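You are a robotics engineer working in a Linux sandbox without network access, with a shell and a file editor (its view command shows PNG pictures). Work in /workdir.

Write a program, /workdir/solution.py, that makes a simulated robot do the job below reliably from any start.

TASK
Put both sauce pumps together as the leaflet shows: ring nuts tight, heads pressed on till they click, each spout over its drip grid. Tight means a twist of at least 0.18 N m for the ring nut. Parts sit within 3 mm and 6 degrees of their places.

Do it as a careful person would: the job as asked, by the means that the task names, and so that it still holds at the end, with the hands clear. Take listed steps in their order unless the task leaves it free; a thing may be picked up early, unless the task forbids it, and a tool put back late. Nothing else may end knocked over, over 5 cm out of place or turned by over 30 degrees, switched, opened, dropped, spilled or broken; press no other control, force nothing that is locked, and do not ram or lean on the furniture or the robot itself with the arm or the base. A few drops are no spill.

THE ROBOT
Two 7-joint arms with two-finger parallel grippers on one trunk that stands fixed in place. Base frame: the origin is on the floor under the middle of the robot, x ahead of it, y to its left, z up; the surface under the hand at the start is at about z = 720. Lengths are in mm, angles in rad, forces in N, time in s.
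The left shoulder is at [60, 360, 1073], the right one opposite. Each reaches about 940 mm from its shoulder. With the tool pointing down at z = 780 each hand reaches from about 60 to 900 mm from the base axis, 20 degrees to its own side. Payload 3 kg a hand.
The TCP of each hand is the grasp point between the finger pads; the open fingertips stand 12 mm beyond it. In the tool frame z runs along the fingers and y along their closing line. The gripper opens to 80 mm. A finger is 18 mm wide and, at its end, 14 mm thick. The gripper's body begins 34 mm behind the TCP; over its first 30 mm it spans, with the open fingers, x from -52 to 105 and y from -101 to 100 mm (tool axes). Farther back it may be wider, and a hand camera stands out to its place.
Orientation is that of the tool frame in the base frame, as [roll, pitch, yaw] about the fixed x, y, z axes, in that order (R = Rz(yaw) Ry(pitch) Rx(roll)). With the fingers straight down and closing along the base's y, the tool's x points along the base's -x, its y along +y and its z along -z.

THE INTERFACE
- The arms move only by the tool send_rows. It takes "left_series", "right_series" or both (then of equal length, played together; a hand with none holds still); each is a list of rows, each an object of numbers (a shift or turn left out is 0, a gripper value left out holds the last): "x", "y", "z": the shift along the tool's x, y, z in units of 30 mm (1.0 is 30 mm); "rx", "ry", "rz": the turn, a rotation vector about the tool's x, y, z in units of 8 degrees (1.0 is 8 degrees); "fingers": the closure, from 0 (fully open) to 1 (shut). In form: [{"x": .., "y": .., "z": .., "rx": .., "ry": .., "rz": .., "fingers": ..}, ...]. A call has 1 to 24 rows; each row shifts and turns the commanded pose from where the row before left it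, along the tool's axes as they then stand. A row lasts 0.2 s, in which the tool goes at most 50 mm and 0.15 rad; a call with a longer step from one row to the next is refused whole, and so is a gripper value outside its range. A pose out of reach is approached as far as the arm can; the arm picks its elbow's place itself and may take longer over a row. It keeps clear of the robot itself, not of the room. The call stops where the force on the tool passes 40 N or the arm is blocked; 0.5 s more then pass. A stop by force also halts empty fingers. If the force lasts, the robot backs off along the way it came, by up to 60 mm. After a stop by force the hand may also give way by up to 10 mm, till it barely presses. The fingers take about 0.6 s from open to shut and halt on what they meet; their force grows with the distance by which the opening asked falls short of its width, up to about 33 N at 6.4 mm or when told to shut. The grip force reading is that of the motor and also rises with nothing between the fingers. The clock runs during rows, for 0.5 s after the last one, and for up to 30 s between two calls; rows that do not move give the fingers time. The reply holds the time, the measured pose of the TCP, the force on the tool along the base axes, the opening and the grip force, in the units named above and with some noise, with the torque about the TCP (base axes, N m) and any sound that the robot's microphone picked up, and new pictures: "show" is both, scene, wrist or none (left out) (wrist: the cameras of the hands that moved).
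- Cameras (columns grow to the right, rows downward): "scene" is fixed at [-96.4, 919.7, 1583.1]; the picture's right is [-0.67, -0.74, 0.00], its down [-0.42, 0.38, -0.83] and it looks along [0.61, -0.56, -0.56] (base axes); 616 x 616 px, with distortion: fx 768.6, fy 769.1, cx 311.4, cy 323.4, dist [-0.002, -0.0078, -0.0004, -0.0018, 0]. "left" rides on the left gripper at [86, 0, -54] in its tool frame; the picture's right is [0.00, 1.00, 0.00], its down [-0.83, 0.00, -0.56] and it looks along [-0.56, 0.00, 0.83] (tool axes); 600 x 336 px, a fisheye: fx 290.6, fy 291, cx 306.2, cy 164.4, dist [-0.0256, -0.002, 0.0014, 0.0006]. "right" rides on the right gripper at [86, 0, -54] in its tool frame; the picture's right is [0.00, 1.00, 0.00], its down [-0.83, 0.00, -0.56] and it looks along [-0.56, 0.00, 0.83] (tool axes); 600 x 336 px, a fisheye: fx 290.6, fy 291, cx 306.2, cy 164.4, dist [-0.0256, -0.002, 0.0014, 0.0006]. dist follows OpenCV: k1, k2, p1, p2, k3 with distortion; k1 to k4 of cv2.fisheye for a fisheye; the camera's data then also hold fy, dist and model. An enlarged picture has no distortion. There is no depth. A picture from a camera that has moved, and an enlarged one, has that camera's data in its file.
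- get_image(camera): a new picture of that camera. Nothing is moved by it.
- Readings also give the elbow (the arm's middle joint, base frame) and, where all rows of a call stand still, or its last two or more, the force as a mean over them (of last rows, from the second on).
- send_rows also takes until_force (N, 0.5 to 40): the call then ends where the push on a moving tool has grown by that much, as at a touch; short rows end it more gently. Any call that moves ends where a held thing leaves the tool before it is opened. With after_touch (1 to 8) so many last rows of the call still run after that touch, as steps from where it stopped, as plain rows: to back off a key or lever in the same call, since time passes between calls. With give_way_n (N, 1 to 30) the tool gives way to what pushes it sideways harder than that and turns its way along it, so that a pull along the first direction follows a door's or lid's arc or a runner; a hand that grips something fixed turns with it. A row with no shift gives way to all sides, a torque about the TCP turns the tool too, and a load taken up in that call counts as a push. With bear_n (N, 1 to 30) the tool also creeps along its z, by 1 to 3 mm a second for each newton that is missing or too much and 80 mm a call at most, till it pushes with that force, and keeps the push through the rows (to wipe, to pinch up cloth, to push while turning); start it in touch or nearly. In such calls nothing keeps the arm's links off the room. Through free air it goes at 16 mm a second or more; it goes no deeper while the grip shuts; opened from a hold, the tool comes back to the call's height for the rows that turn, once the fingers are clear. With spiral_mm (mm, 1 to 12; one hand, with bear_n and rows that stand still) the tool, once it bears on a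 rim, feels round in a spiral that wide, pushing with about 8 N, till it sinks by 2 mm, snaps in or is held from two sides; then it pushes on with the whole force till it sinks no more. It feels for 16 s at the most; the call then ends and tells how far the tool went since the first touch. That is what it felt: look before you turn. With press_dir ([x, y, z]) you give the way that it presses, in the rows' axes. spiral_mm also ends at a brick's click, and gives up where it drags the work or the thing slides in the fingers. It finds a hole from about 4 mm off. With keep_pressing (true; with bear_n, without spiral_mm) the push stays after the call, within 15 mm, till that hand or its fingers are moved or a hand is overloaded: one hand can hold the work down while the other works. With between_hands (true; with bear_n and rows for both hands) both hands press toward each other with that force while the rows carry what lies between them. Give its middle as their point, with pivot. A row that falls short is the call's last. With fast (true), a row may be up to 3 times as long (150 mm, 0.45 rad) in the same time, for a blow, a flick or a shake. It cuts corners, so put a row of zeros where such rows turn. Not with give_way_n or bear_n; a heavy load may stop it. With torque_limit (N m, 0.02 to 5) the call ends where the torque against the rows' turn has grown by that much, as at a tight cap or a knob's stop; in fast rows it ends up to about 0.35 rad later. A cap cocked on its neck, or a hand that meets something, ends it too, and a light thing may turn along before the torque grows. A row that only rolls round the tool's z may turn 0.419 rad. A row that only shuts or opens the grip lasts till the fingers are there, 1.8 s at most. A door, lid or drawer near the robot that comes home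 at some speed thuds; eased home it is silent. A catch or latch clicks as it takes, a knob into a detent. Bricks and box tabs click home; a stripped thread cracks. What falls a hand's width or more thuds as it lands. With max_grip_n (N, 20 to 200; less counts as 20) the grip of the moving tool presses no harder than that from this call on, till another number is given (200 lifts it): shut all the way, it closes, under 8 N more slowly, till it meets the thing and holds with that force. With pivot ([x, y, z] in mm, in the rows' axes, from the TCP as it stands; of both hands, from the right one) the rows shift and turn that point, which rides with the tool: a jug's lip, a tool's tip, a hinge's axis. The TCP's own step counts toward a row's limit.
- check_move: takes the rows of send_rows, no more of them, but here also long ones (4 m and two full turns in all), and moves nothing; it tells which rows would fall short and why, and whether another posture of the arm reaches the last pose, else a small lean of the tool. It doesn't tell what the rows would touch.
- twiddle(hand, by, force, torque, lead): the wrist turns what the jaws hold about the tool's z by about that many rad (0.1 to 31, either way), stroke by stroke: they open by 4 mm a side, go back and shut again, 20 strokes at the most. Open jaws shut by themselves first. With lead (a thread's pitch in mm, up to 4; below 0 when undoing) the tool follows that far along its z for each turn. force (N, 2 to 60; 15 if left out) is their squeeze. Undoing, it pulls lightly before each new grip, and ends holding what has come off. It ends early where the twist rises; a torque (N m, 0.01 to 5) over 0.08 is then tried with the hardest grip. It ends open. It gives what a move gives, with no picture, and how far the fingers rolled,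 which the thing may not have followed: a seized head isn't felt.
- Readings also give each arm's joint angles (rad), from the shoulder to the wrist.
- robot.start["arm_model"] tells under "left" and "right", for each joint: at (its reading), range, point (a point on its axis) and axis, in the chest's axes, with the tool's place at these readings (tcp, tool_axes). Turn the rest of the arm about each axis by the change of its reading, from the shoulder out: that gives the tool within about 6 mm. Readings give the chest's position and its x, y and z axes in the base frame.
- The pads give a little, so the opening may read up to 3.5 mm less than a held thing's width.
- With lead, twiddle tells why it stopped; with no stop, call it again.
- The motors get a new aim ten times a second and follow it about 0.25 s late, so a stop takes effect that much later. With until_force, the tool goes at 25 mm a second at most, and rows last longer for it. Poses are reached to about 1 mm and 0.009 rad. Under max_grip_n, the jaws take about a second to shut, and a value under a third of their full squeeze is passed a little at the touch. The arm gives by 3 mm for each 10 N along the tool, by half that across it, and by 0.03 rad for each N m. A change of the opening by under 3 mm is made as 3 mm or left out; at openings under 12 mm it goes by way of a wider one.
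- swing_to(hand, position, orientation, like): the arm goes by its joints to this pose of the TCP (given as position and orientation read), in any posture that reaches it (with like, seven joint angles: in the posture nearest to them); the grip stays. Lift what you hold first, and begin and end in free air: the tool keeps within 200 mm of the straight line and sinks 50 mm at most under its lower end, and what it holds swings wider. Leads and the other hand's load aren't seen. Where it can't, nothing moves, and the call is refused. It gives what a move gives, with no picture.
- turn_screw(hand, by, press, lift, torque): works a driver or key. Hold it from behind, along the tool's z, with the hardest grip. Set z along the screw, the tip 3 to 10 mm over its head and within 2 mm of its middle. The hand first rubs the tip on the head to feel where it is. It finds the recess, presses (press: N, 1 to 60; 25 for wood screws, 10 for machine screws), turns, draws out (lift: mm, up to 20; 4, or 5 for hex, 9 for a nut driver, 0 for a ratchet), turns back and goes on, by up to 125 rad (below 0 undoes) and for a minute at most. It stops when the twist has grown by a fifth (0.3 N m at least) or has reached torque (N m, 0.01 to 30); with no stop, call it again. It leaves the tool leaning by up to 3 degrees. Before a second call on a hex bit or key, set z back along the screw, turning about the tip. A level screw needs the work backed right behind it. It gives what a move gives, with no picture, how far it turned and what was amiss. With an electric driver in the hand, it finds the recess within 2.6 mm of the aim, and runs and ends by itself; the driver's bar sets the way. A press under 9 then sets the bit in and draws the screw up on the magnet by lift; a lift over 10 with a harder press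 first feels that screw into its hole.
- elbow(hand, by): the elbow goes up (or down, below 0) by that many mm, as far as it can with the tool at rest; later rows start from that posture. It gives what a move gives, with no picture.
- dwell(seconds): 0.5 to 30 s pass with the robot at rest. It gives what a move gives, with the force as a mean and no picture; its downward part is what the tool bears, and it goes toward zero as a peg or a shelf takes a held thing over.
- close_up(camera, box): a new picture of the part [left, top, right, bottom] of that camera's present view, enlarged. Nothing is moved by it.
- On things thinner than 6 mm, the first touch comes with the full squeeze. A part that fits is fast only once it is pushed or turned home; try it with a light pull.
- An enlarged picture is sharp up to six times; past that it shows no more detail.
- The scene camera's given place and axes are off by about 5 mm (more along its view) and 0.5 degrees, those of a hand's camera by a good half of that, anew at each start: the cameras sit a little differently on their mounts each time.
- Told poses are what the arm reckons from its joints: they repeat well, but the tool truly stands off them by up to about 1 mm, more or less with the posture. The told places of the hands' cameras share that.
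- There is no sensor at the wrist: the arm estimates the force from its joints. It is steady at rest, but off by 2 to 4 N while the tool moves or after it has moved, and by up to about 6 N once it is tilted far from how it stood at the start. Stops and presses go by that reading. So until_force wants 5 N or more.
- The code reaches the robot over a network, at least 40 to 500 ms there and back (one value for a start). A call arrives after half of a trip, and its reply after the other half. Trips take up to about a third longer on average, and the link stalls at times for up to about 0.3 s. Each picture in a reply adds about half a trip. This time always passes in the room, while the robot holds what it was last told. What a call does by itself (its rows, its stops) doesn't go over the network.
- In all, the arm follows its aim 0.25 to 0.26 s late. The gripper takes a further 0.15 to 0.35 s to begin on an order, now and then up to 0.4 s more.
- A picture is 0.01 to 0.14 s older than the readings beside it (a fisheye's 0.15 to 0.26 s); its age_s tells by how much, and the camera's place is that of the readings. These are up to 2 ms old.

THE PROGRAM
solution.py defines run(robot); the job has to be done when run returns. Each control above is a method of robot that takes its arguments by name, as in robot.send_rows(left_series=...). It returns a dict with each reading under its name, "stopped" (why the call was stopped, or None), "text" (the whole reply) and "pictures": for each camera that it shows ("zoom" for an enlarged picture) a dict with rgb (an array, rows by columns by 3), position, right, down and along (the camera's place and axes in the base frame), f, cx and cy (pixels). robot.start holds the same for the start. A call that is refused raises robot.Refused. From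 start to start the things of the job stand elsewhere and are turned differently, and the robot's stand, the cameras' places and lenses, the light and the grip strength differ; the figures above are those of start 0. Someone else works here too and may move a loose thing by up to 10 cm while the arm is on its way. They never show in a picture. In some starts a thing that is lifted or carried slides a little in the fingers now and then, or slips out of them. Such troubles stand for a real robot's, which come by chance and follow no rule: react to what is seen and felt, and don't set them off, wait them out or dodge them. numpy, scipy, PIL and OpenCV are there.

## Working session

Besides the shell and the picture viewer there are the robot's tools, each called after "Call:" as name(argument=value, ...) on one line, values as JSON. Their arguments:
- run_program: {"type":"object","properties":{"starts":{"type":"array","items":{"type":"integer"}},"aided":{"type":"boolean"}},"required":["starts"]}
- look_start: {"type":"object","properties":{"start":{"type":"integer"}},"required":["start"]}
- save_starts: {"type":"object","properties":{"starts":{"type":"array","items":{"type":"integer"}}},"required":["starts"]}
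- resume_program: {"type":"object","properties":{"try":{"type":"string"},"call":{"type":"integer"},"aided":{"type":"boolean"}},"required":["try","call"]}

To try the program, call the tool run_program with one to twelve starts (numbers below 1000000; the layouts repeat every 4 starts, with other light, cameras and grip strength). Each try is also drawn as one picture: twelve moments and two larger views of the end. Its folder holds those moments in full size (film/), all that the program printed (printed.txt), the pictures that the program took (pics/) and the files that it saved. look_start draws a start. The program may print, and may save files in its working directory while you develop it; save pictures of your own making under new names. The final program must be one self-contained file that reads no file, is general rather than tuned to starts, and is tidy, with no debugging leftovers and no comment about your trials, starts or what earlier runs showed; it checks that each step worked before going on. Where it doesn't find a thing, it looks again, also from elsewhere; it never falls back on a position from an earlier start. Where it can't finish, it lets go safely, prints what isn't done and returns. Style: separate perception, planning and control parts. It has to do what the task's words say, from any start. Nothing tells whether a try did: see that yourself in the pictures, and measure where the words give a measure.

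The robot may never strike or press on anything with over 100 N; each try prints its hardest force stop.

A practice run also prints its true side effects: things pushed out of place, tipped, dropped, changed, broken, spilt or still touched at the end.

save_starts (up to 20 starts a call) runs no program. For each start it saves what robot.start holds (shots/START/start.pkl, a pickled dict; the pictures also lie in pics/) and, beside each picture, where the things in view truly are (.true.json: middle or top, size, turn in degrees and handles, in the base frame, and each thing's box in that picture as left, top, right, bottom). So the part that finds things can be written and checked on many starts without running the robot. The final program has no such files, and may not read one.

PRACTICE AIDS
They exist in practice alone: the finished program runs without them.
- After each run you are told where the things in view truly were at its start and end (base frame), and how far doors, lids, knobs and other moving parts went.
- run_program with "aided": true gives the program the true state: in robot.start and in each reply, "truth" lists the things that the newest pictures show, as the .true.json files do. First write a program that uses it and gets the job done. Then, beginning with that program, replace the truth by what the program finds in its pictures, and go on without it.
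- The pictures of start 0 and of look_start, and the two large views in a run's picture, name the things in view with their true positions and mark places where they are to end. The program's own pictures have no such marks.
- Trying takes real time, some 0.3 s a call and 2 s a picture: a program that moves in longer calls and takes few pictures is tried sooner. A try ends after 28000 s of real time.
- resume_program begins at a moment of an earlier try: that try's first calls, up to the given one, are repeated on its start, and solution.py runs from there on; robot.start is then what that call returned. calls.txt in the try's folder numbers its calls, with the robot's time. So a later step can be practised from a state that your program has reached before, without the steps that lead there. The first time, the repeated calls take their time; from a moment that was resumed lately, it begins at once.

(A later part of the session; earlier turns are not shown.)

```bash
cd /workdir; cat src/c_vision.py
```

```text
# ======================================================================================
# PERCEPTION 1: pictures, and fitting shapes to their edges
# ======================================================================================


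class Body:
    """Something with a shape and a pose."""

    def __init__(self, shape, pose):
        self.shape, self.pose = shape, pose

    @property
    def middle(self):
        return self.pose.apply(self.shape.middle)


def sample(image, pixels):
    """The image's values at an array of (column, row) places, interpolated."""
    flat = pixels.reshape(-1, 2).astype(np.float32)
    padded = np.zeros((-(-max(len(flat), 1) // 1024) * 1024, 2), np.float32)
    padded[:len(flat)] = flat
    values = cv2.remap(image, padded.reshape(-1, 1024, 2), None, cv2.INTER_LINEAR, borderMode=cv2.BORDER_REPLICATE)
    return values.reshape(len(padded), -1)[:len(flat)].reshape(pixels.shape[:-1] + image.shape[2:])


def camera_pose(picture):
    axes = np.array([picture["right"], picture["down"], picture["along"]], float).T
    return Pose(picture["position"], Rotation.from_matrix(axes).as_matrix())


class View:
    """A hand camera's enlarged picture and how points of the room fall in it.

    tool and opening are the hand's at that time; mount is the camera's offset from its usual place,
    in the tool's frame, shared by all views of that camera; screens are what the hand had before the camera."""

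    def __init__(self, picture, tool, opening, mount):
        self.rgb = np.asarray(picture["rgb"])
        self.lens = Pose(LENS, tool.R.T @ camera_pose(picture).R)
        self.tool, self.mount, self.screens = tool, mount, [Body(finger_shape(round(opening)), tool)]
        self.focal, self.centre = picture["f"], np.array([picture["cx"], picture["cy"]], float)
        self.size = np.array(self.rgb.shape[1::-1])
        self.tone = cv2.GaussianBlur(np.sqrt(self.rgb.astype(np.float32) / 255 + 0.01), (0, 0), 0.9)
        dx, dy = (cv2.Sobel(self.tone, cv2.CV_32F, *order, scale=0.125) for order in ((1, 0), (0, 1)))
        self.slant = cv2.GaussianBlur(np.dstack([(dx * dx - dy * dy).mean(2), 2 * (dx * dy).mean(2)]), (0, 0), 0.8)
        self.faint = max(3 * math.sqrt(np.percentile(np.linalg.norm(self.slant, axis=2), 35)), 0.003)
        self._fields, self._tints = {}, None

    @property
    def camera(self):
        return self.tool @ self.mount @ self.lens

    def project(self, points):
        local = self.camera.local(points)
        return self.centre + self.focal * local[..., :2] / np.maximum(local[..., 2:], 1.0)

    def inside(self, pixels, margin=3):
        columns, rows = pixels[..., 0], pixels[..., 1]
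        return (columns >= margin) & (rows >= margin) & (columns < self.size[0] - margin) & (rows < self.size[1] - margin)

    def scale(self, point):
        """Pixels to the millimetre at a point."""
        return self.focal / np.linalg.norm(point - self.camera.p)

    def sees(self, points, bodies):
        """Which of the points lie in the picture and behind none of the bodies."""
        eye = self.camera.p
        seen = self.inside(self.project(points))
        for body in list(bodies) + self.screens:
            if seen.any():
                seen[seen] = ~body.shape.blocks(body.pose.local(points[seen]), body.pose.local(eye))
        return seen

    def edges(self, body, others, spacing):
        """The body's visible edge points, with their tangents and weights."""
        points, tangents, weights = body.shape.edges(body.pose.local(self.camera.p), spacing)
        points, tangents = body.pose.apply(points), tangents @ body.pose.R.T
        seen = self.sees(points, [body] + [other for other in others if other is not body])
        return points[seen], tangents[seen], weights[seen]

    def exposure(self, body, others):
        """The share of the body's edges on the camera's side that show in the picture."""
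        eye = body.pose.local(self.camera.p)
        points = body.shape.edges(eye, 3.0)[0]
        facing = body.pose.apply(points[~body.shape.blocks(points, eye)])
        return self.sees(facing, [other for other in others if other is not body]).mean()

    def normals(self, points, tangents):
        along = unit(self.project(points + 0.1 * tangents) - self.project(points))
        return np.stack([-along[..., 1], along[..., 0]], -1)

    def tint(self, name):
        """A map of the pixels that show the named colour."""
        if self._tints is None:
            red, green, blue = cv2.GaussianBlur(self.rgb, (0, 0), 1.0).astype(np.float32).transpose(2, 0, 1) + 8
            light = (red + green + blue) / 3
            mat = (blue > 1.25 * red) & (green > 1.12 * red) & (blue < 1.45 * green) & (light > 45)
            level = np.median(light[mat]) if mat.mean() > 0.03 else 0.6 * np.percentile(light, 90)
            grey = (blue < 1.25 * red) & (red < 1.35 * blue)
            sharp = (np.linalg.norm(self.slant, axis=2) > 0.012 ** 2).astype(np.float32)
            tints = {"mat": mat, "dark": (grey | (light < 40)) & (light < level), "not mat": ~mat,
                     "light": light > 1.25 * level, "blue": (blue > 1.45 * green) & (blue > 1.6 * red),
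                     "red": (red > 1.7 * green) & (red > 1.6 * blue) & (green < 1.35 * blue),
                     "yellow": (green > 1.5 * blue) & (green > 0.6 * red) & (red > green),
                     "busy": cv2.GaussianBlur(sharp, (0, 0), 3) > 0.45}
            tints["sauce"] = tints["red"] | tints["yellow"]
            tints["gaudy"] = ~mat & (np.maximum(red, green) > 1.35 * blue)
            self._tints = {key: mask.astype(np.uint8) for key, mask in tints.items()}
        return self._tints[name]

    def field(self, blur):
        """The direction of the edges at each pixel, as a doubled angle; faint edges give short vectors."""
        blur = max(round(blur * 2) / 2, 0.5)
        if blur not in self._fields:
            field = self.slant / (np.linalg.norm(self.slant, axis=2, keepdims=True) + self.faint ** 2)
            self._fields[blur] = cv2.GaussianBlur(field, (0, 0), blur) * math.sqrt(1 + (blur / 2.5) ** 2)
        return self._fields[blur]

    def agreement(self, points, tangents, shifts, blur):
        """For each shift of the edge points, how well each lies on an edge of its own direction."""
        normals = self.normals(points, tangents)
        doubled = np.c_[normals[:, 0] ** 2 - normals[:, 1] ** 2, 2 * normals[:, 0] * normals[:, 1]]
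        pixels = self.project(points + shifts[:, None])
        return np.einsum("sij,ij->si", sample(self.field(blur), pixels), doubled) * self.inside(pixels)

    def nearest_edges(self, pixels, normals, reach):
        """Along each normal, the offset of the likeliest edge within reach, and its strength (0 to 1)."""
        steps = np.arange(-math.ceil(reach) - 2, math.ceil(reach) + 2.1, 0.5)
        line = pixels[:, None] + steps[:, None] * normals[:, None]
        sideways = (normals[:, ::-1] * [1.5, -1.5])[:, None]
        tones = sum(sample(self.tone, line + k * sideways) for k in (-1, 0, 1)) / 3
        slope = np.sqrt(((tones[:, 2:] - tones[:, :-2]) ** 2).mean(-1))
        before, here, after, steps = slope[:, :-2], slope[:, 1:-1], slope[:, 2:], steps[2:-2]
        strength = here ** 2 / (here ** 2 + self.faint ** 2) * ((here >= before) & (here > after))
        best = np.argmax(strength * here ** 0.25 * np.exp(-(steps / reach) ** 2), axis=1)
        pick = np.arange(len(pixels)), best
        curve = np.minimum(before[pick] - 2 * here[pick] + after[pick], -1e-9)
        return steps[best] + 0.25 * np.clip((before[pick] - after[pick]) / curve, -2, 2), strength[pick]

    def misfit(self, body, others, reach):
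        """The body's edge points, how far (mm) and which way each lies from the picture's edge, and how surely."""
        points, tangents, weights = self.edges(body, others, max(4 / self.scale(body.middle), 0.6))
        if len(points) < 8:
            return np.zeros((0, 3)), np.zeros(0), np.zeros((0, 3)), np.zeros(0)
        pixels, normals = self.project(points), self.normals(points, tangents)
        slopes = np.stack([((self.project(points + 0.1 * e) - pixels) * normals).sum(1) for e in np.eye(3)], 1) / 0.1
        scale = np.linalg.norm(slopes, axis=1)
        reach_px = max(reach * np.median(scale), 1.5)
        offsets, strength = self.nearest_edges(pixels, normals, reach_px)
        trust = strength / (1 + (offsets / (0.4 * reach_px)) ** 2)
        return points, offsets / scale, slopes / scale[:, None], 0.2 * weights * trust / (0.1 ** 2 + (0.5 / scale) ** 2)


def tint_share(views, name, points, bodies=None):
    """For each point, the share of the views of it that show the named colour there (-1 if there is none)."""
    votes, count = np.zeros(len(points)), np.zeros(len(points))
    for view in views:
        pixels = view.project(points)
        seen = view.inside(pixels) if bodies is None else view.sees(points, bodies)
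        votes += sample(view.tint(name), pixels) * seen
        count += seen
    return np.where(count > 0, votes / np.maximum(count, 1), -1)


def leverage(points, directions, origin):
    """How a small shift and turn about origin move the points along the directions."""
    return np.c_[directions, np.cross(points - origin, directions)]


def nudged(pose, step, origin=None):
    return pose.turned(rotation(step[3:]), pose.p if origin is None else origin).shifted(step[:3])


def offset_from(anchor, pose):
    return np.r_[pose.p - anchor.p, rotation_vector(pose.R @ anchor.R.T)]


def stiffness(shifts, turns, axes=np.eye(3)):
    """The prior of a pose that may be off by these shifts (mm) and turns (degrees) in the given axes."""
    frame = np.kron(np.eye(2), axes)
    return frame @ np.diag(1 / np.r_[shifts, np.radians(turns)] ** 2) @ frame.T


def refine(body, views, others, prior, anchor=None, pivot=None, reaches=(1.2, 0.8, 0.5, 0.35, 0.3)):
    """Moves the body onto the edges in the views; the prior holds its point at pivot near the anchor."""
    anchor = anchor or body.pose
    handle = Pose(np.zeros(3) if pivot is None else anchor.local(pivot))
    for reach in reaches:
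        origin = (body.pose @ handle).p
        matrix, pull = prior.copy(), -prior @ offset_from(anchor @ handle, body.pose @ handle)
        for view in views:
            points, gaps, directions, precision = view.misfit(body, others, reach)
            rows = leverage(points, directions, origin)
            matrix += rows.T @ (rows * precision[:, None])
            pull += rows.T @ (gaps * precision)
        body.pose = nudged(body.pose, np.linalg.solve(matrix, pull), origin)


def lattice(*spans, step):
    """All shifts within the half spans along x, y and z."""
    ticks = [np.arange(-int(span / step), int(span / step) + 1) * step for span in spans]
    return np.stack(np.meshgrid(*ticks), -1).reshape(-1, 3)


def edge_scores(body, views, others, shifts, tolerance):
    """For each shift of the body, the mean agreement (up to 1) of its edges with the views."""
    total, weight = np.zeros(len(shifts)), 10.0
    for view in views:
        scale = view.scale(body.middle)
        points, tangents, weights = view.edges(body, others, max(5 / scale, 1.5))
        if len(points) >= 8:
            keep = slice(None, None, len(points) // (160 if len(shifts) > 1 else 1000) + 1)
            total += view.agreement(points[keep], tangents[keep], shifts, 0.5 * tolerance * scale) @ weights[keep]
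            weight += weights[keep].sum()
    return total / weight


def match(body, views, others):
    """How well the views bear out the body's pose."""
    return float(edge_scores(body, views, others, np.zeros((1, 3)), 0.3)[0])


def search(body, views, others, shifts, tolerance, turns=(np.eye(3),), pivot=None):
    """Puts the body at the best of the given shifts and turns, and returns its score."""
    pivot = body.pose.p if pivot is None else pivot
    trials = []
    for turn in turns:
        trial = Body(body.shape, body.pose.turned(turn, pivot))
        scores = edge_scores(trial, views, [other for other in others if other is not body], shifts, tolerance)
        trials.append((scores.max(), trial.pose.shifted(shifts[scores.argmax()])))
    score, body.pose = max(trials, key=lambda trial: trial[0])
    return float(score)
```

```bash
cd /workdir; cat src/d_scene.py
```

```text
# ======================================================================================
# PERCEPTION 2: finding the things on the bench and keeping track of them
# ======================================================================================

BENCH_AREA, BENCH_Z = ((540, -260), (1000, 660)), 722.0
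MAP_ORIGIN, MAP_SIZE, MAP_CELL = np.array([380.0, -440.0]), (380, 620), 2.0
CLUTTER_HEIGHT = 110.0
GOOD_MATCH, FIRM_MATCH, DOUBT = 0.4, 0.52, 0.1


class Part(Body):
    """A thing of some kind. Once it is fitted, it has a seat in the station's frame and rides on the station."""

    def __init__(self, kind, pose):
        super().__init__(kind.shape, pose)
        self.kind, self.seat = kind, np.zeros(3) if kind is STATION else None

    @property
    def fitted(self):
        return self.seat is not None

    @property
    def upright(self):
        return self.pose.lean < 45

    @property
    def period(self):
        """The turn about the upright (degrees) after which it looks the same; 0 if any will do."""
        return self.kind.period if self.upright else 360

    @property
    def crown(self):
        """The point over its middle that is level with its top."""
        return np.append(self.middle[:2], self.outline()[:, 2].max())

    def outline(self, low=-np.inf):
        """Points of the room on the part, from a height of its own upwards."""
        skin = self.shape.skin(5.0)
        return self.pose.apply(skin[skin[:, 2] >= low])


def overlap(one, other):
    """Whether two bodies would fill the same room."""
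    return any(b.shape.distance(b.pose.local(np.vstack([a.pose.apply(a.shape.skin(8.0)), a.middle]))).min() < -2.5
               for a, b in ((one, other), (other, one)))


def yaw_step(kind):
    """A turn (degrees) that moves the kind's rim by a few millimetres."""
    return 270 / (kind.shape.extent + np.linalg.norm(kind.shape.middle[:2]))


def settle_on_edges(part, views, others, reach):
    """Fits a part that stands within reach of where it is thought to, and returns the match."""
    height = part.pose.p[2]
    for step in [step for step in (3.0, 1.0) if step < reach]:
        shares = np.arange(-2, 3) * step / 4 if part.period else [0]
        search(part, views, others, lattice(reach, reach, 0, step=step), step,
               [about("z", share * yaw_step(part.kind)) for share in shares], part.middle)
        reach = step + 1
    refine(part, views, others, stiffness((5, 5, 0.5), (0.02, 0.02, 5 if part.period else 0.02)), pivot=part.middle)
    score = match(part, views, others)
    part.pose = part.pose.at_height(height)
    return score


def lean_on_edges(part, views, others):
    """Fits a part that may have come to rest askew on something, and returns the match."""
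    for tilt, step in ((7, 3.0), (2.5, 1.0)):
        turns = [rotation(np.radians(vector)) for vector in lattice(2 * tilt, 2 * tilt, 0, step=tilt)]
        search(part, views, others, lattice(*[3 * step] * 3, step=step), step, turns, part.middle)
    refine(part, views, others, stiffness((3, 3, 3), (3, 3, 3)), pivot=part.middle)
    return match(part, views, others)


def sightings(kind, stance, views, others, places, tolerance=3.0):
    """Parts of this kind that the views show in that stance at any of the places, with their matches."""
    period, guesses = Part(kind, stance).period, []
    yaws = np.arange(0, period, 1.5 * yaw_step(kind)) if period else [0]
    if round(stance.lean) == 90:
        yaws = yaws[np.abs(yaws - 180) <= 90]
    for other in others:
        places = places[other.shape.distance(other.pose.local(places + 5 * UP)) > 3]
    for pose in (Pose(R=about("z", yaw)) @ stance for yaw in yaws):
        left = places
        for point in pose.apply(kind.core):
            left = left[tint_share(views, kind.tint, left + point) > 0.3]
        tiles = np.unique(left // 60, axis=0, return_inverse=True)[1].ravel()
        for tile in (left[tiles == index] for index in np.unique(tiles)):
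            guess = Part(kind, pose.shifted(tile.mean(0)))
            guesses.append((search(guess, views, [], tile - tile.mean(0), tolerance), guess))
    tried, found = [], []
    for _, guess in best_first(guesses):
        if len(tried) < 6 and not any(guess.pose.distance(pose) < 12 for pose in tried):
            if not any(overlap(guess, other) for other in others):
                tried.append(guess.pose)
                found.append((settle_on_edges(guess, views, others, 2 * tolerance), guess))
    return found


def best_first(found):
    return sorted(found, key=lambda pair: -pair[0])


def places_within(low, high, height, step=3.0):
    return np.append((np.add(low, high)) / 2, height) + lattice(*np.subtract(high, low) / 2, 0, step=step)


def align_on_fingers(views, opening):
    """Shifts a camera's mount till the finger pads show where they are, and returns the match."""
    mount, shape = views[0].mount, pad_shape(opening)
    poses = [(view.tool, view.screens) for view in views]
    for view in views:
        view.tool, view.screens = Pose(), []
    pads = Body(shape, Pose())
    search(pads, views, [], lattice(12, 9, 12, step=0.75), 0.8)
    refine(pads, views, [], stiffness((9, 9, 9), (0.001,) * 3), reaches=(0.6, 0.4, 0.3))
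    score = match(pads, views, [])
    for view, (tool, screens) in zip(views, poses):
        view.tool, view.screens = tool, screens
    mount.p = mount.p - pads.pose.p
    return score


def calibrate(parts, views, anchors, reaches):
    """Fits the parts' places, the mat's height and the cameras' mounts to all views at once.

    anchors are pairs of a mount and the pose that it is held near."""
    mounts = [mount for mount, _ in anchors]
    slot = {id(item): slice(6 * index, 6 * index + 6) for index, item in enumerate(mounts + views + parts)}
    size = 6 * len(slot) + 1
    for reach in reaches:
        matrix, pull = np.zeros((size, size)), np.zeros(size)
        priors = [(mount, stiffness((0.4,) * 3, (0.3,) * 3), offset_from(anchor, mount)) for mount, anchor in anchors]
        priors += [(view, stiffness((0.4,) * 3, (0.04,) * 3), offset_from(view.screens[0].pose, view.tool)) for view in views]
        priors += [(part, stiffness((5, 5, 0.01), (0.001, 0.001, 5 if part.kind.period else 0.001)), np.zeros(6))
                   for part in parts]
        for item, prior, offset in priors:
            matrix[slot[id(item)], slot[id(item)]] += prior
            pull[slot[id(item)]] -= prior @ offset
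        matrix[-1, -1] += 0.1
        for part, view in itertools.product(parts, views):
            points, gaps, directions, precision = view.misfit(part, parts, reach)
            by_hand = -leverage(points, directions, view.tool.p)
            rows = np.c_[leverage(points, directions, part.pose.p), by_hand,
                         by_hand @ np.kron(np.eye(2), view.tool.R), directions[:, 2]]
            columns = np.r_[slot[id(part)], slot[id(view)], slot[id(view.mount)], size - 1]
            matrix[np.ix_(columns, columns)] += rows.T @ (rows * precision[:, None])
            pull[columns] += rows.T @ (gaps * precision)
        step = np.linalg.solve(matrix, pull)
        for mount in mounts:
            moved = nudged(mount, step[slot[id(mount)]])
            mount.p, mount.R = moved.p, moved.R
        for view in views:
            view.tool = nudged(view.tool, step[slot[id(view)]])
        for part in parts:
            part.pose = nudged(part.pose, step[slot[id(part)]]).raised(step[-1])


def map_cells(points):
    """The indices of the bench map's cells under the points."""
    cells = ((points[..., :2] - MAP_ORIGIN) / MAP_CELL + 0.5).astype(np.int32)
    return np.clip(cells[..., 0], 0, MAP_SIZE[0] - 1), np.clip(cells[..., 1], 0, MAP_SIZE[1] - 1)


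def map_points(height):
    cells = np.indices(MAP_SIZE).reshape(2, -1).T
    return np.c_[MAP_ORIGIN + MAP_CELL * cells, np.full(len(cells), height)]


def map_ground(views, bodies, height):
    """The ground's heights without the known things: 0 on the bare mat, less beside it, a little more where
    something flat covers it, and much on coloured clutter beside it and on the leaflet's stand behind it."""
    points = map_points(height)
    coarse = points.reshape(*MAP_SIZE, 3)[::2, ::2]

    def shares(tint):
        share = tint_share(views, tint, coarse.reshape(-1, 3), bodies).reshape(coarse.shape[:2])
        return np.kron(share, np.ones((2, 2)))

    mat, gaudy = shares("mat"), shares("gaudy")
    regions, _ = ndimage.label(ndimage.binary_opening(mat > 0.4, iterations=3))
    sizes = np.bincount(regions.ravel())[1:]
    cells = np.argwhere(np.isin(regions, 1 + np.flatnonzero(sizes > 0.1 * sizes.max())))
    outline = np.zeros(MAP_SIZE, np.uint8)
    cv2.fillConvexPoly(outline, cv2.boxPoints(cv2.minAreaRect(cells[:, ::-1].astype(np.float32))).astype(np.int32), 1)
    covered = ndimage.binary_opening((mat >= 0) & (mat < 0.3), iterations=3)
    ground = np.where(outline > 0, 0.5 * covered, -1.0)
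    gaudy[:cells[:, 0].min()] = 0
    clutter = ndimage.binary_opening(gaudy > 0.5, iterations=4) & ~ndimage.binary_dilation(outline, iterations=10)
    ground[clutter] = CLUTTER_HEIGHT
    behind = (np.arange(MAP_SIZE[0]) - cells[:, 0].max()) * MAP_CELL - 45
    return np.where(behind[:, None] > 0, np.maximum(ground, 4 * behind[:, None]), ground)


class Scene:
    """What is known of the bench: the station, the parts, the cups in which the balls wait, and the ground.

    astray tells that the station may have been moved; mistaken are the parts that were not where they seemed to be;
    mishaps are the tool's poses at which something has gone wrong."""

    def __init__(self):
        self.station, self.parts, self.cups, self.ground = None, [], [], None
        self.last_seen, self.astray, self.mistaken, self.mishaps = None, False, [], []

    @property
    def height(self):
        return BENCH_Z if self.station is None else self.station.pose.p[2]

    @property
    def area(self):
        """The corners of the mat with a border round it."""
        mat = MAP_ORIGIN + MAP_CELL * np.argwhere(self.ground == 0)
        return mat.min(0) - 25, mat.max(0) + 45

    def bodies(self, *without):
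        return [body for body in [self.station] + self.parts + self.cups if body is not None and body not in without]

    def heights(self, bodies, ground):
        """A map of how high above the mat the bodies stand on that ground."""
        heights = ground.copy()
        for body in bodies:
            points = body.pose.apply(body.shape.skin(1.4))
            np.maximum.at(heights, map_cells(points), points[:, 2] - self.height)
        return heights

    def loose(self, kind):
        return [part for part in self.parts if part.kind is kind and not part.fitted]

    def missing(self):
        """The kinds of which not all are known, with how many."""
        counts = [(kind, count - sum(part.kind is kind for part in self.parts)) for kind, count in INVENTORY]
        return [(STATION, 1)] * self.astray + [(kind, count) for kind, count in counts if count > 0]

    def forget(self, part):
        """Takes note that the station or a part has gone from its place."""
        self.last_seen = np.append(part.pose.p[:2], self.height)
        if part is self.station:
            self.astray = True
        else:
            self.parts.remove(part)
            self.mistaken.append(part)

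    def plausible(self, part):
        """Whether a part is clear of the others, and not where one has seemed to be time and again."""
        doubts = sum(other.kind is part.kind and other.pose.distance(part.pose) < 8 for other in self.mistaken)
        return doubts < 2 and not any(overlap(part, other) for other in self.bodies())

    def find_station(self, views, low, high):
        loose = [part for part in self.parts if not part.fitted]
        found = best_first(sightings(STATION, Pose(), views, loose, places_within(low, high, self.height, 6.0), 5.0))
        if found and found[0][0] > GOOD_MATCH:
            self.station = self.station or found[0][1]
            self.put(self.station, found[0][1].pose)
            self.astray = False

    def fallen(self, kind, views, low, high):
        """Sightings of a kind of part in any stance: on the mat, leaning on another part, or on the station.

        The less likely its place, the better it has to match."""
        fixed = [self.station] + [part for part in self.parts if part.fitted]
        places, found = places_within(low, high, self.height), []
        ledges = self.heights(fixed, np.zeros(MAP_SIZE))[map_cells(places)]
        perches = (places + ledges[:, None] * UP)[(ledges > 0) & (ledges < STATION_TOP + 8)]
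        for stance in kind.stances:
            found += [(score - 0.15, part) for score, part in sightings(kind, stance, views, self.bodies(), perches)]
            found += sightings(kind, stance, views, self.bodies(), places[ledges == 0])
        if not any(score > 0.65 for score, _ in found):
            for stance in kind.stances:
                for _, part in sightings(kind, stance, views, fixed + self.loose(kind), places[ledges == 0]):
                    score = lean_on_edges(part, views, self.bodies())
                    if part.outline()[:, 2].min() > self.height - 5:
                        found.append((score - 0.1, part))
        for score, part in best_first(found)[:3]: note("sighting", part, views[-1], self.bodies(), part.pose, score)  #dev
        return found

    def admit(self, found, doubt=0.0):
        """Adds those of the sighted parts that are missing, if their matches leave no such doubt."""
        for score, part in best_first(found):
            if part.kind in dict(self.missing()) and score > part.kind.sure + doubt and self.plausible(part):
                self.parts.append(part)
                if part.kind is BALL and abs(part.pose.p[2] - self.height - BALL.stand) < 0.5:
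                    self.cups.append(Body(BALL_CUP, part.pose))

    def recover(self, views, low, high):
        """Adds what has gone missing and shows beyond doubt between two corners, and returns all sightings."""
        if self.astray:
            self.find_station(views, low, high)
        if self.astray:
            return []
        found = [pair for kind, _ in self.missing() for pair in self.fallen(kind, views, low, high)]
        self.admit(found, DOUBT)
        return found

    def discover(self, views, anchors):
        """Finds the station and the parts in views of the whole bench, and calibrates the cameras on them."""
        if self.station is None:
            self.find_station(views, *BENCH_AREA)
            if self.station is None:
                return
            calibrate([self.station], views, anchors, (4, 3, 2, 1.5, 1))
            self.ground = map_ground(views, self.bodies(), self.height)
        for kind in [kind for kind, _ in INVENTORY] * 2:
            if kind in dict(self.missing()):
                self.admit(sightings(kind, kind.stances[0], views, self.bodies(), places_within(*self.area, self.height)))
        calibrate([self.station] + self.parts, views, anchors, (1.5, 1, 0.8))
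        self.ground = map_ground(views, self.bodies(), self.height)

    def label_tint(self, views, side):
        """The colour of the label on that side of the station."""
        points = self.station.pose.apply([(LABEL_X, side * WELL_Y + y, LABEL_Z + z) for y in (-30, 0, 30) for z in (-14, 14)])
        return max(SAUCE_TINTS, key=lambda tint: tint_share(views, tint, points).mean())

    def put(self, part, pose):
        """Gives a part a new pose; all that is fitted to the station goes along with it."""
        motion, part.pose = pose @ part.pose.inverse(), pose
        for rider in [other for other in self.parts if other.fitted and part is self.station]:
            rider.pose = motion @ rider.pose


# ======================================================================================
# PERCEPTION 3: close looks at parts in the hand and on the station
# ======================================================================================


def fit_held(body, view, others, reach, spin):
    """Fits a held body that may have slid and swung between the pads by up to reach, and returns the match."""
    tool, anchor = view.tool, body.pose
    axes = np.c_[np.cross(tool.R[:, 1], anchor.axis), tool.R[:, 1], anchor.axis]
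    if not reach:
        refine(body, [view], others, stiffness((1.5, 0.7, 1.0), (0.3, 0.7, spin), axes), anchor, tool.p)
        return match(body, [view], others)
    for step in (3.0, 1.0):
        swings = np.arange(-int(reach / step), int(reach / step) + 1) * step / max(body.shape.extent * 1.5, 30)
        search(body, [view], others, lattice(reach, 1, reach, step=step) @ tool.R.T, step,
               [rotation(tool.R[:, 1] * angle) for angle in swings], tool.p)
        reach = step + 0.1
    refine(body, [view], others, stiffness((8, 0.7, 8), (0.5, 10, 2 * spin), axes), anchor, tool.p, (0.8, 0.6, 0.4, 0.3, 0.3))
    return match(body, [view], others)


def find_in_hand(part, view, others, reach):
    """Fits a held part and returns the match. It counts as having slid only if the view is clear about that."""
    trials = []
    for shape, slide in itertools.product(part.kind.looks or [part.shape], (0, reach)):
        body = Body(shape, part.pose)
        score = fit_held(body, view, others, slide, 2 if part.kind.period else 0.01)
        if not slide or score > FIRM_MATCH:
            trials.append((score - 0.1 * bool(slide), body.pose))
    score, part.pose = max(trials, key=lambda trial: trial[0])
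    return score


def refit(part, views, scene, reach):
    """The pose at which views show the station or a part fitted to it, within reach of the known one, and the match."""
    others, trials, step = scene.bodies(part), [], 1.2 if part.kind is STATION else 0.8
    prior = stiffness((reach / 2, reach / 2, 0.7), (0.02, 0.02, 60 / part.shape.extent if part.kind.period else 0.02))
    for afar in {False, reach > 2}:
        probe = Body(part.shape, part.pose)
        if afar:
            search(probe, views, others, lattice(reach, reach, 0, step=step), step)
        refine(probe, views, others, prior, part.pose, reaches=(1.5 * step, step, 0.5, 0.35, 0.3))
        trials.append((match(probe, views, others) - 0.03 * afar, probe.pose))
    score, pose = max(trials, key=lambda trial: trial[0])
    return pose, score


def find_near(part, place, view, others):
    """Fits a part that may be a centimetre off its place and askew, and returns the match."""
    trials, top = [], place.apply(part.shape.height * UP)
    for stages in ([(1.6, 0.8)], [(8, 1.6), (1.2, 0.6)]):
        part.pose = place
        for reach, step in stages:
            shares = np.arange(-3, 4) * step / 3 if part.period else [0]
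            search(part, [view], others, lattice(reach, reach, reach, step=step), step,
                   [about("z", share * yaw_step(part.kind)) for share in shares])
        refine(part, [view], others, stiffness((3, 3, 3), (2, 2, 5 if part.period else 0.02)), place, top)
        trials.append((match(part, [view], others) - 0.03 * len(trials), part.pose))
    score, part.pose = max(trials, key=lambda trial: trial[0])
    return score


def find_standing(part, view, others, reach):
    """Fits a part that stands on the mat, or else beside it or on its edge, and returns the match."""
    trials = [(settle_on_edges(part, [view], others, reach), part.pose)]
    if trials[0][0] < 0.7:
        trials.append((find_near(part, part.pose, view, others) - 0.15, part.pose))
    score, part.pose = max(trials, key=lambda trial: trial[0])
    return score


def sits_at(part, place, view):
    """Whether a part is at its place; a view tells less along its line of sight than across it."""
    top = part.shape.height * UP
    offset, sight = part.pose.apply(top) - place.apply(top), unit(part.middle - view.camera.p)
    along = offset @ sight
    note("offset", offset.round(1), "across %.1f along %.1f yaw %.1f lean %.1f" % (np.linalg.norm(offset - along * sight), along, wrap(part.pose.yaw - place.yaw), part.pose.lean))  #dev
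    straight = abs(wrap(part.pose.yaw - place.yaw)) < 3 and part.pose.lean < 4
    return straight and np.linalg.norm(offset - along * sight) < 2.5 and abs(along) < 6


def holds_ball(barrel, view):
    """Whether the ball's blue shines on the wall of the barrel's bore."""

    def blueness(radius, height):
        points = barrel.pose.apply(along_ring(height * UP, radius, *np.eye(3)[:2], 1.0, 1)[:, :3])
        colours = sample(view.rgb, view.project(points[view.sees(points, [barrel])])).sum(0, dtype=float) + 1
        return colours[2] / colours[0]

    note("blueness %.2f" % (blueness(12.6, 40) / blueness(16.5, 92)))  #dev
    return blueness(12.6, 40) > 1.15 * blueness(16.5, 92)


def holds_spring(barrel, place, view):
    """Whether the spring's top coil shows in the barrel's bore."""
    note("coil %.2f" % search(Body(TOP_COIL, place), [view], [barrel], lattice(1, 1, 6, step=0.5), 0.3))  #dev
    return search(Body(TOP_COIL, place), [view], [barrel], lattice(1, 1, 6, step=0.5), 0.3) > 0.55
```

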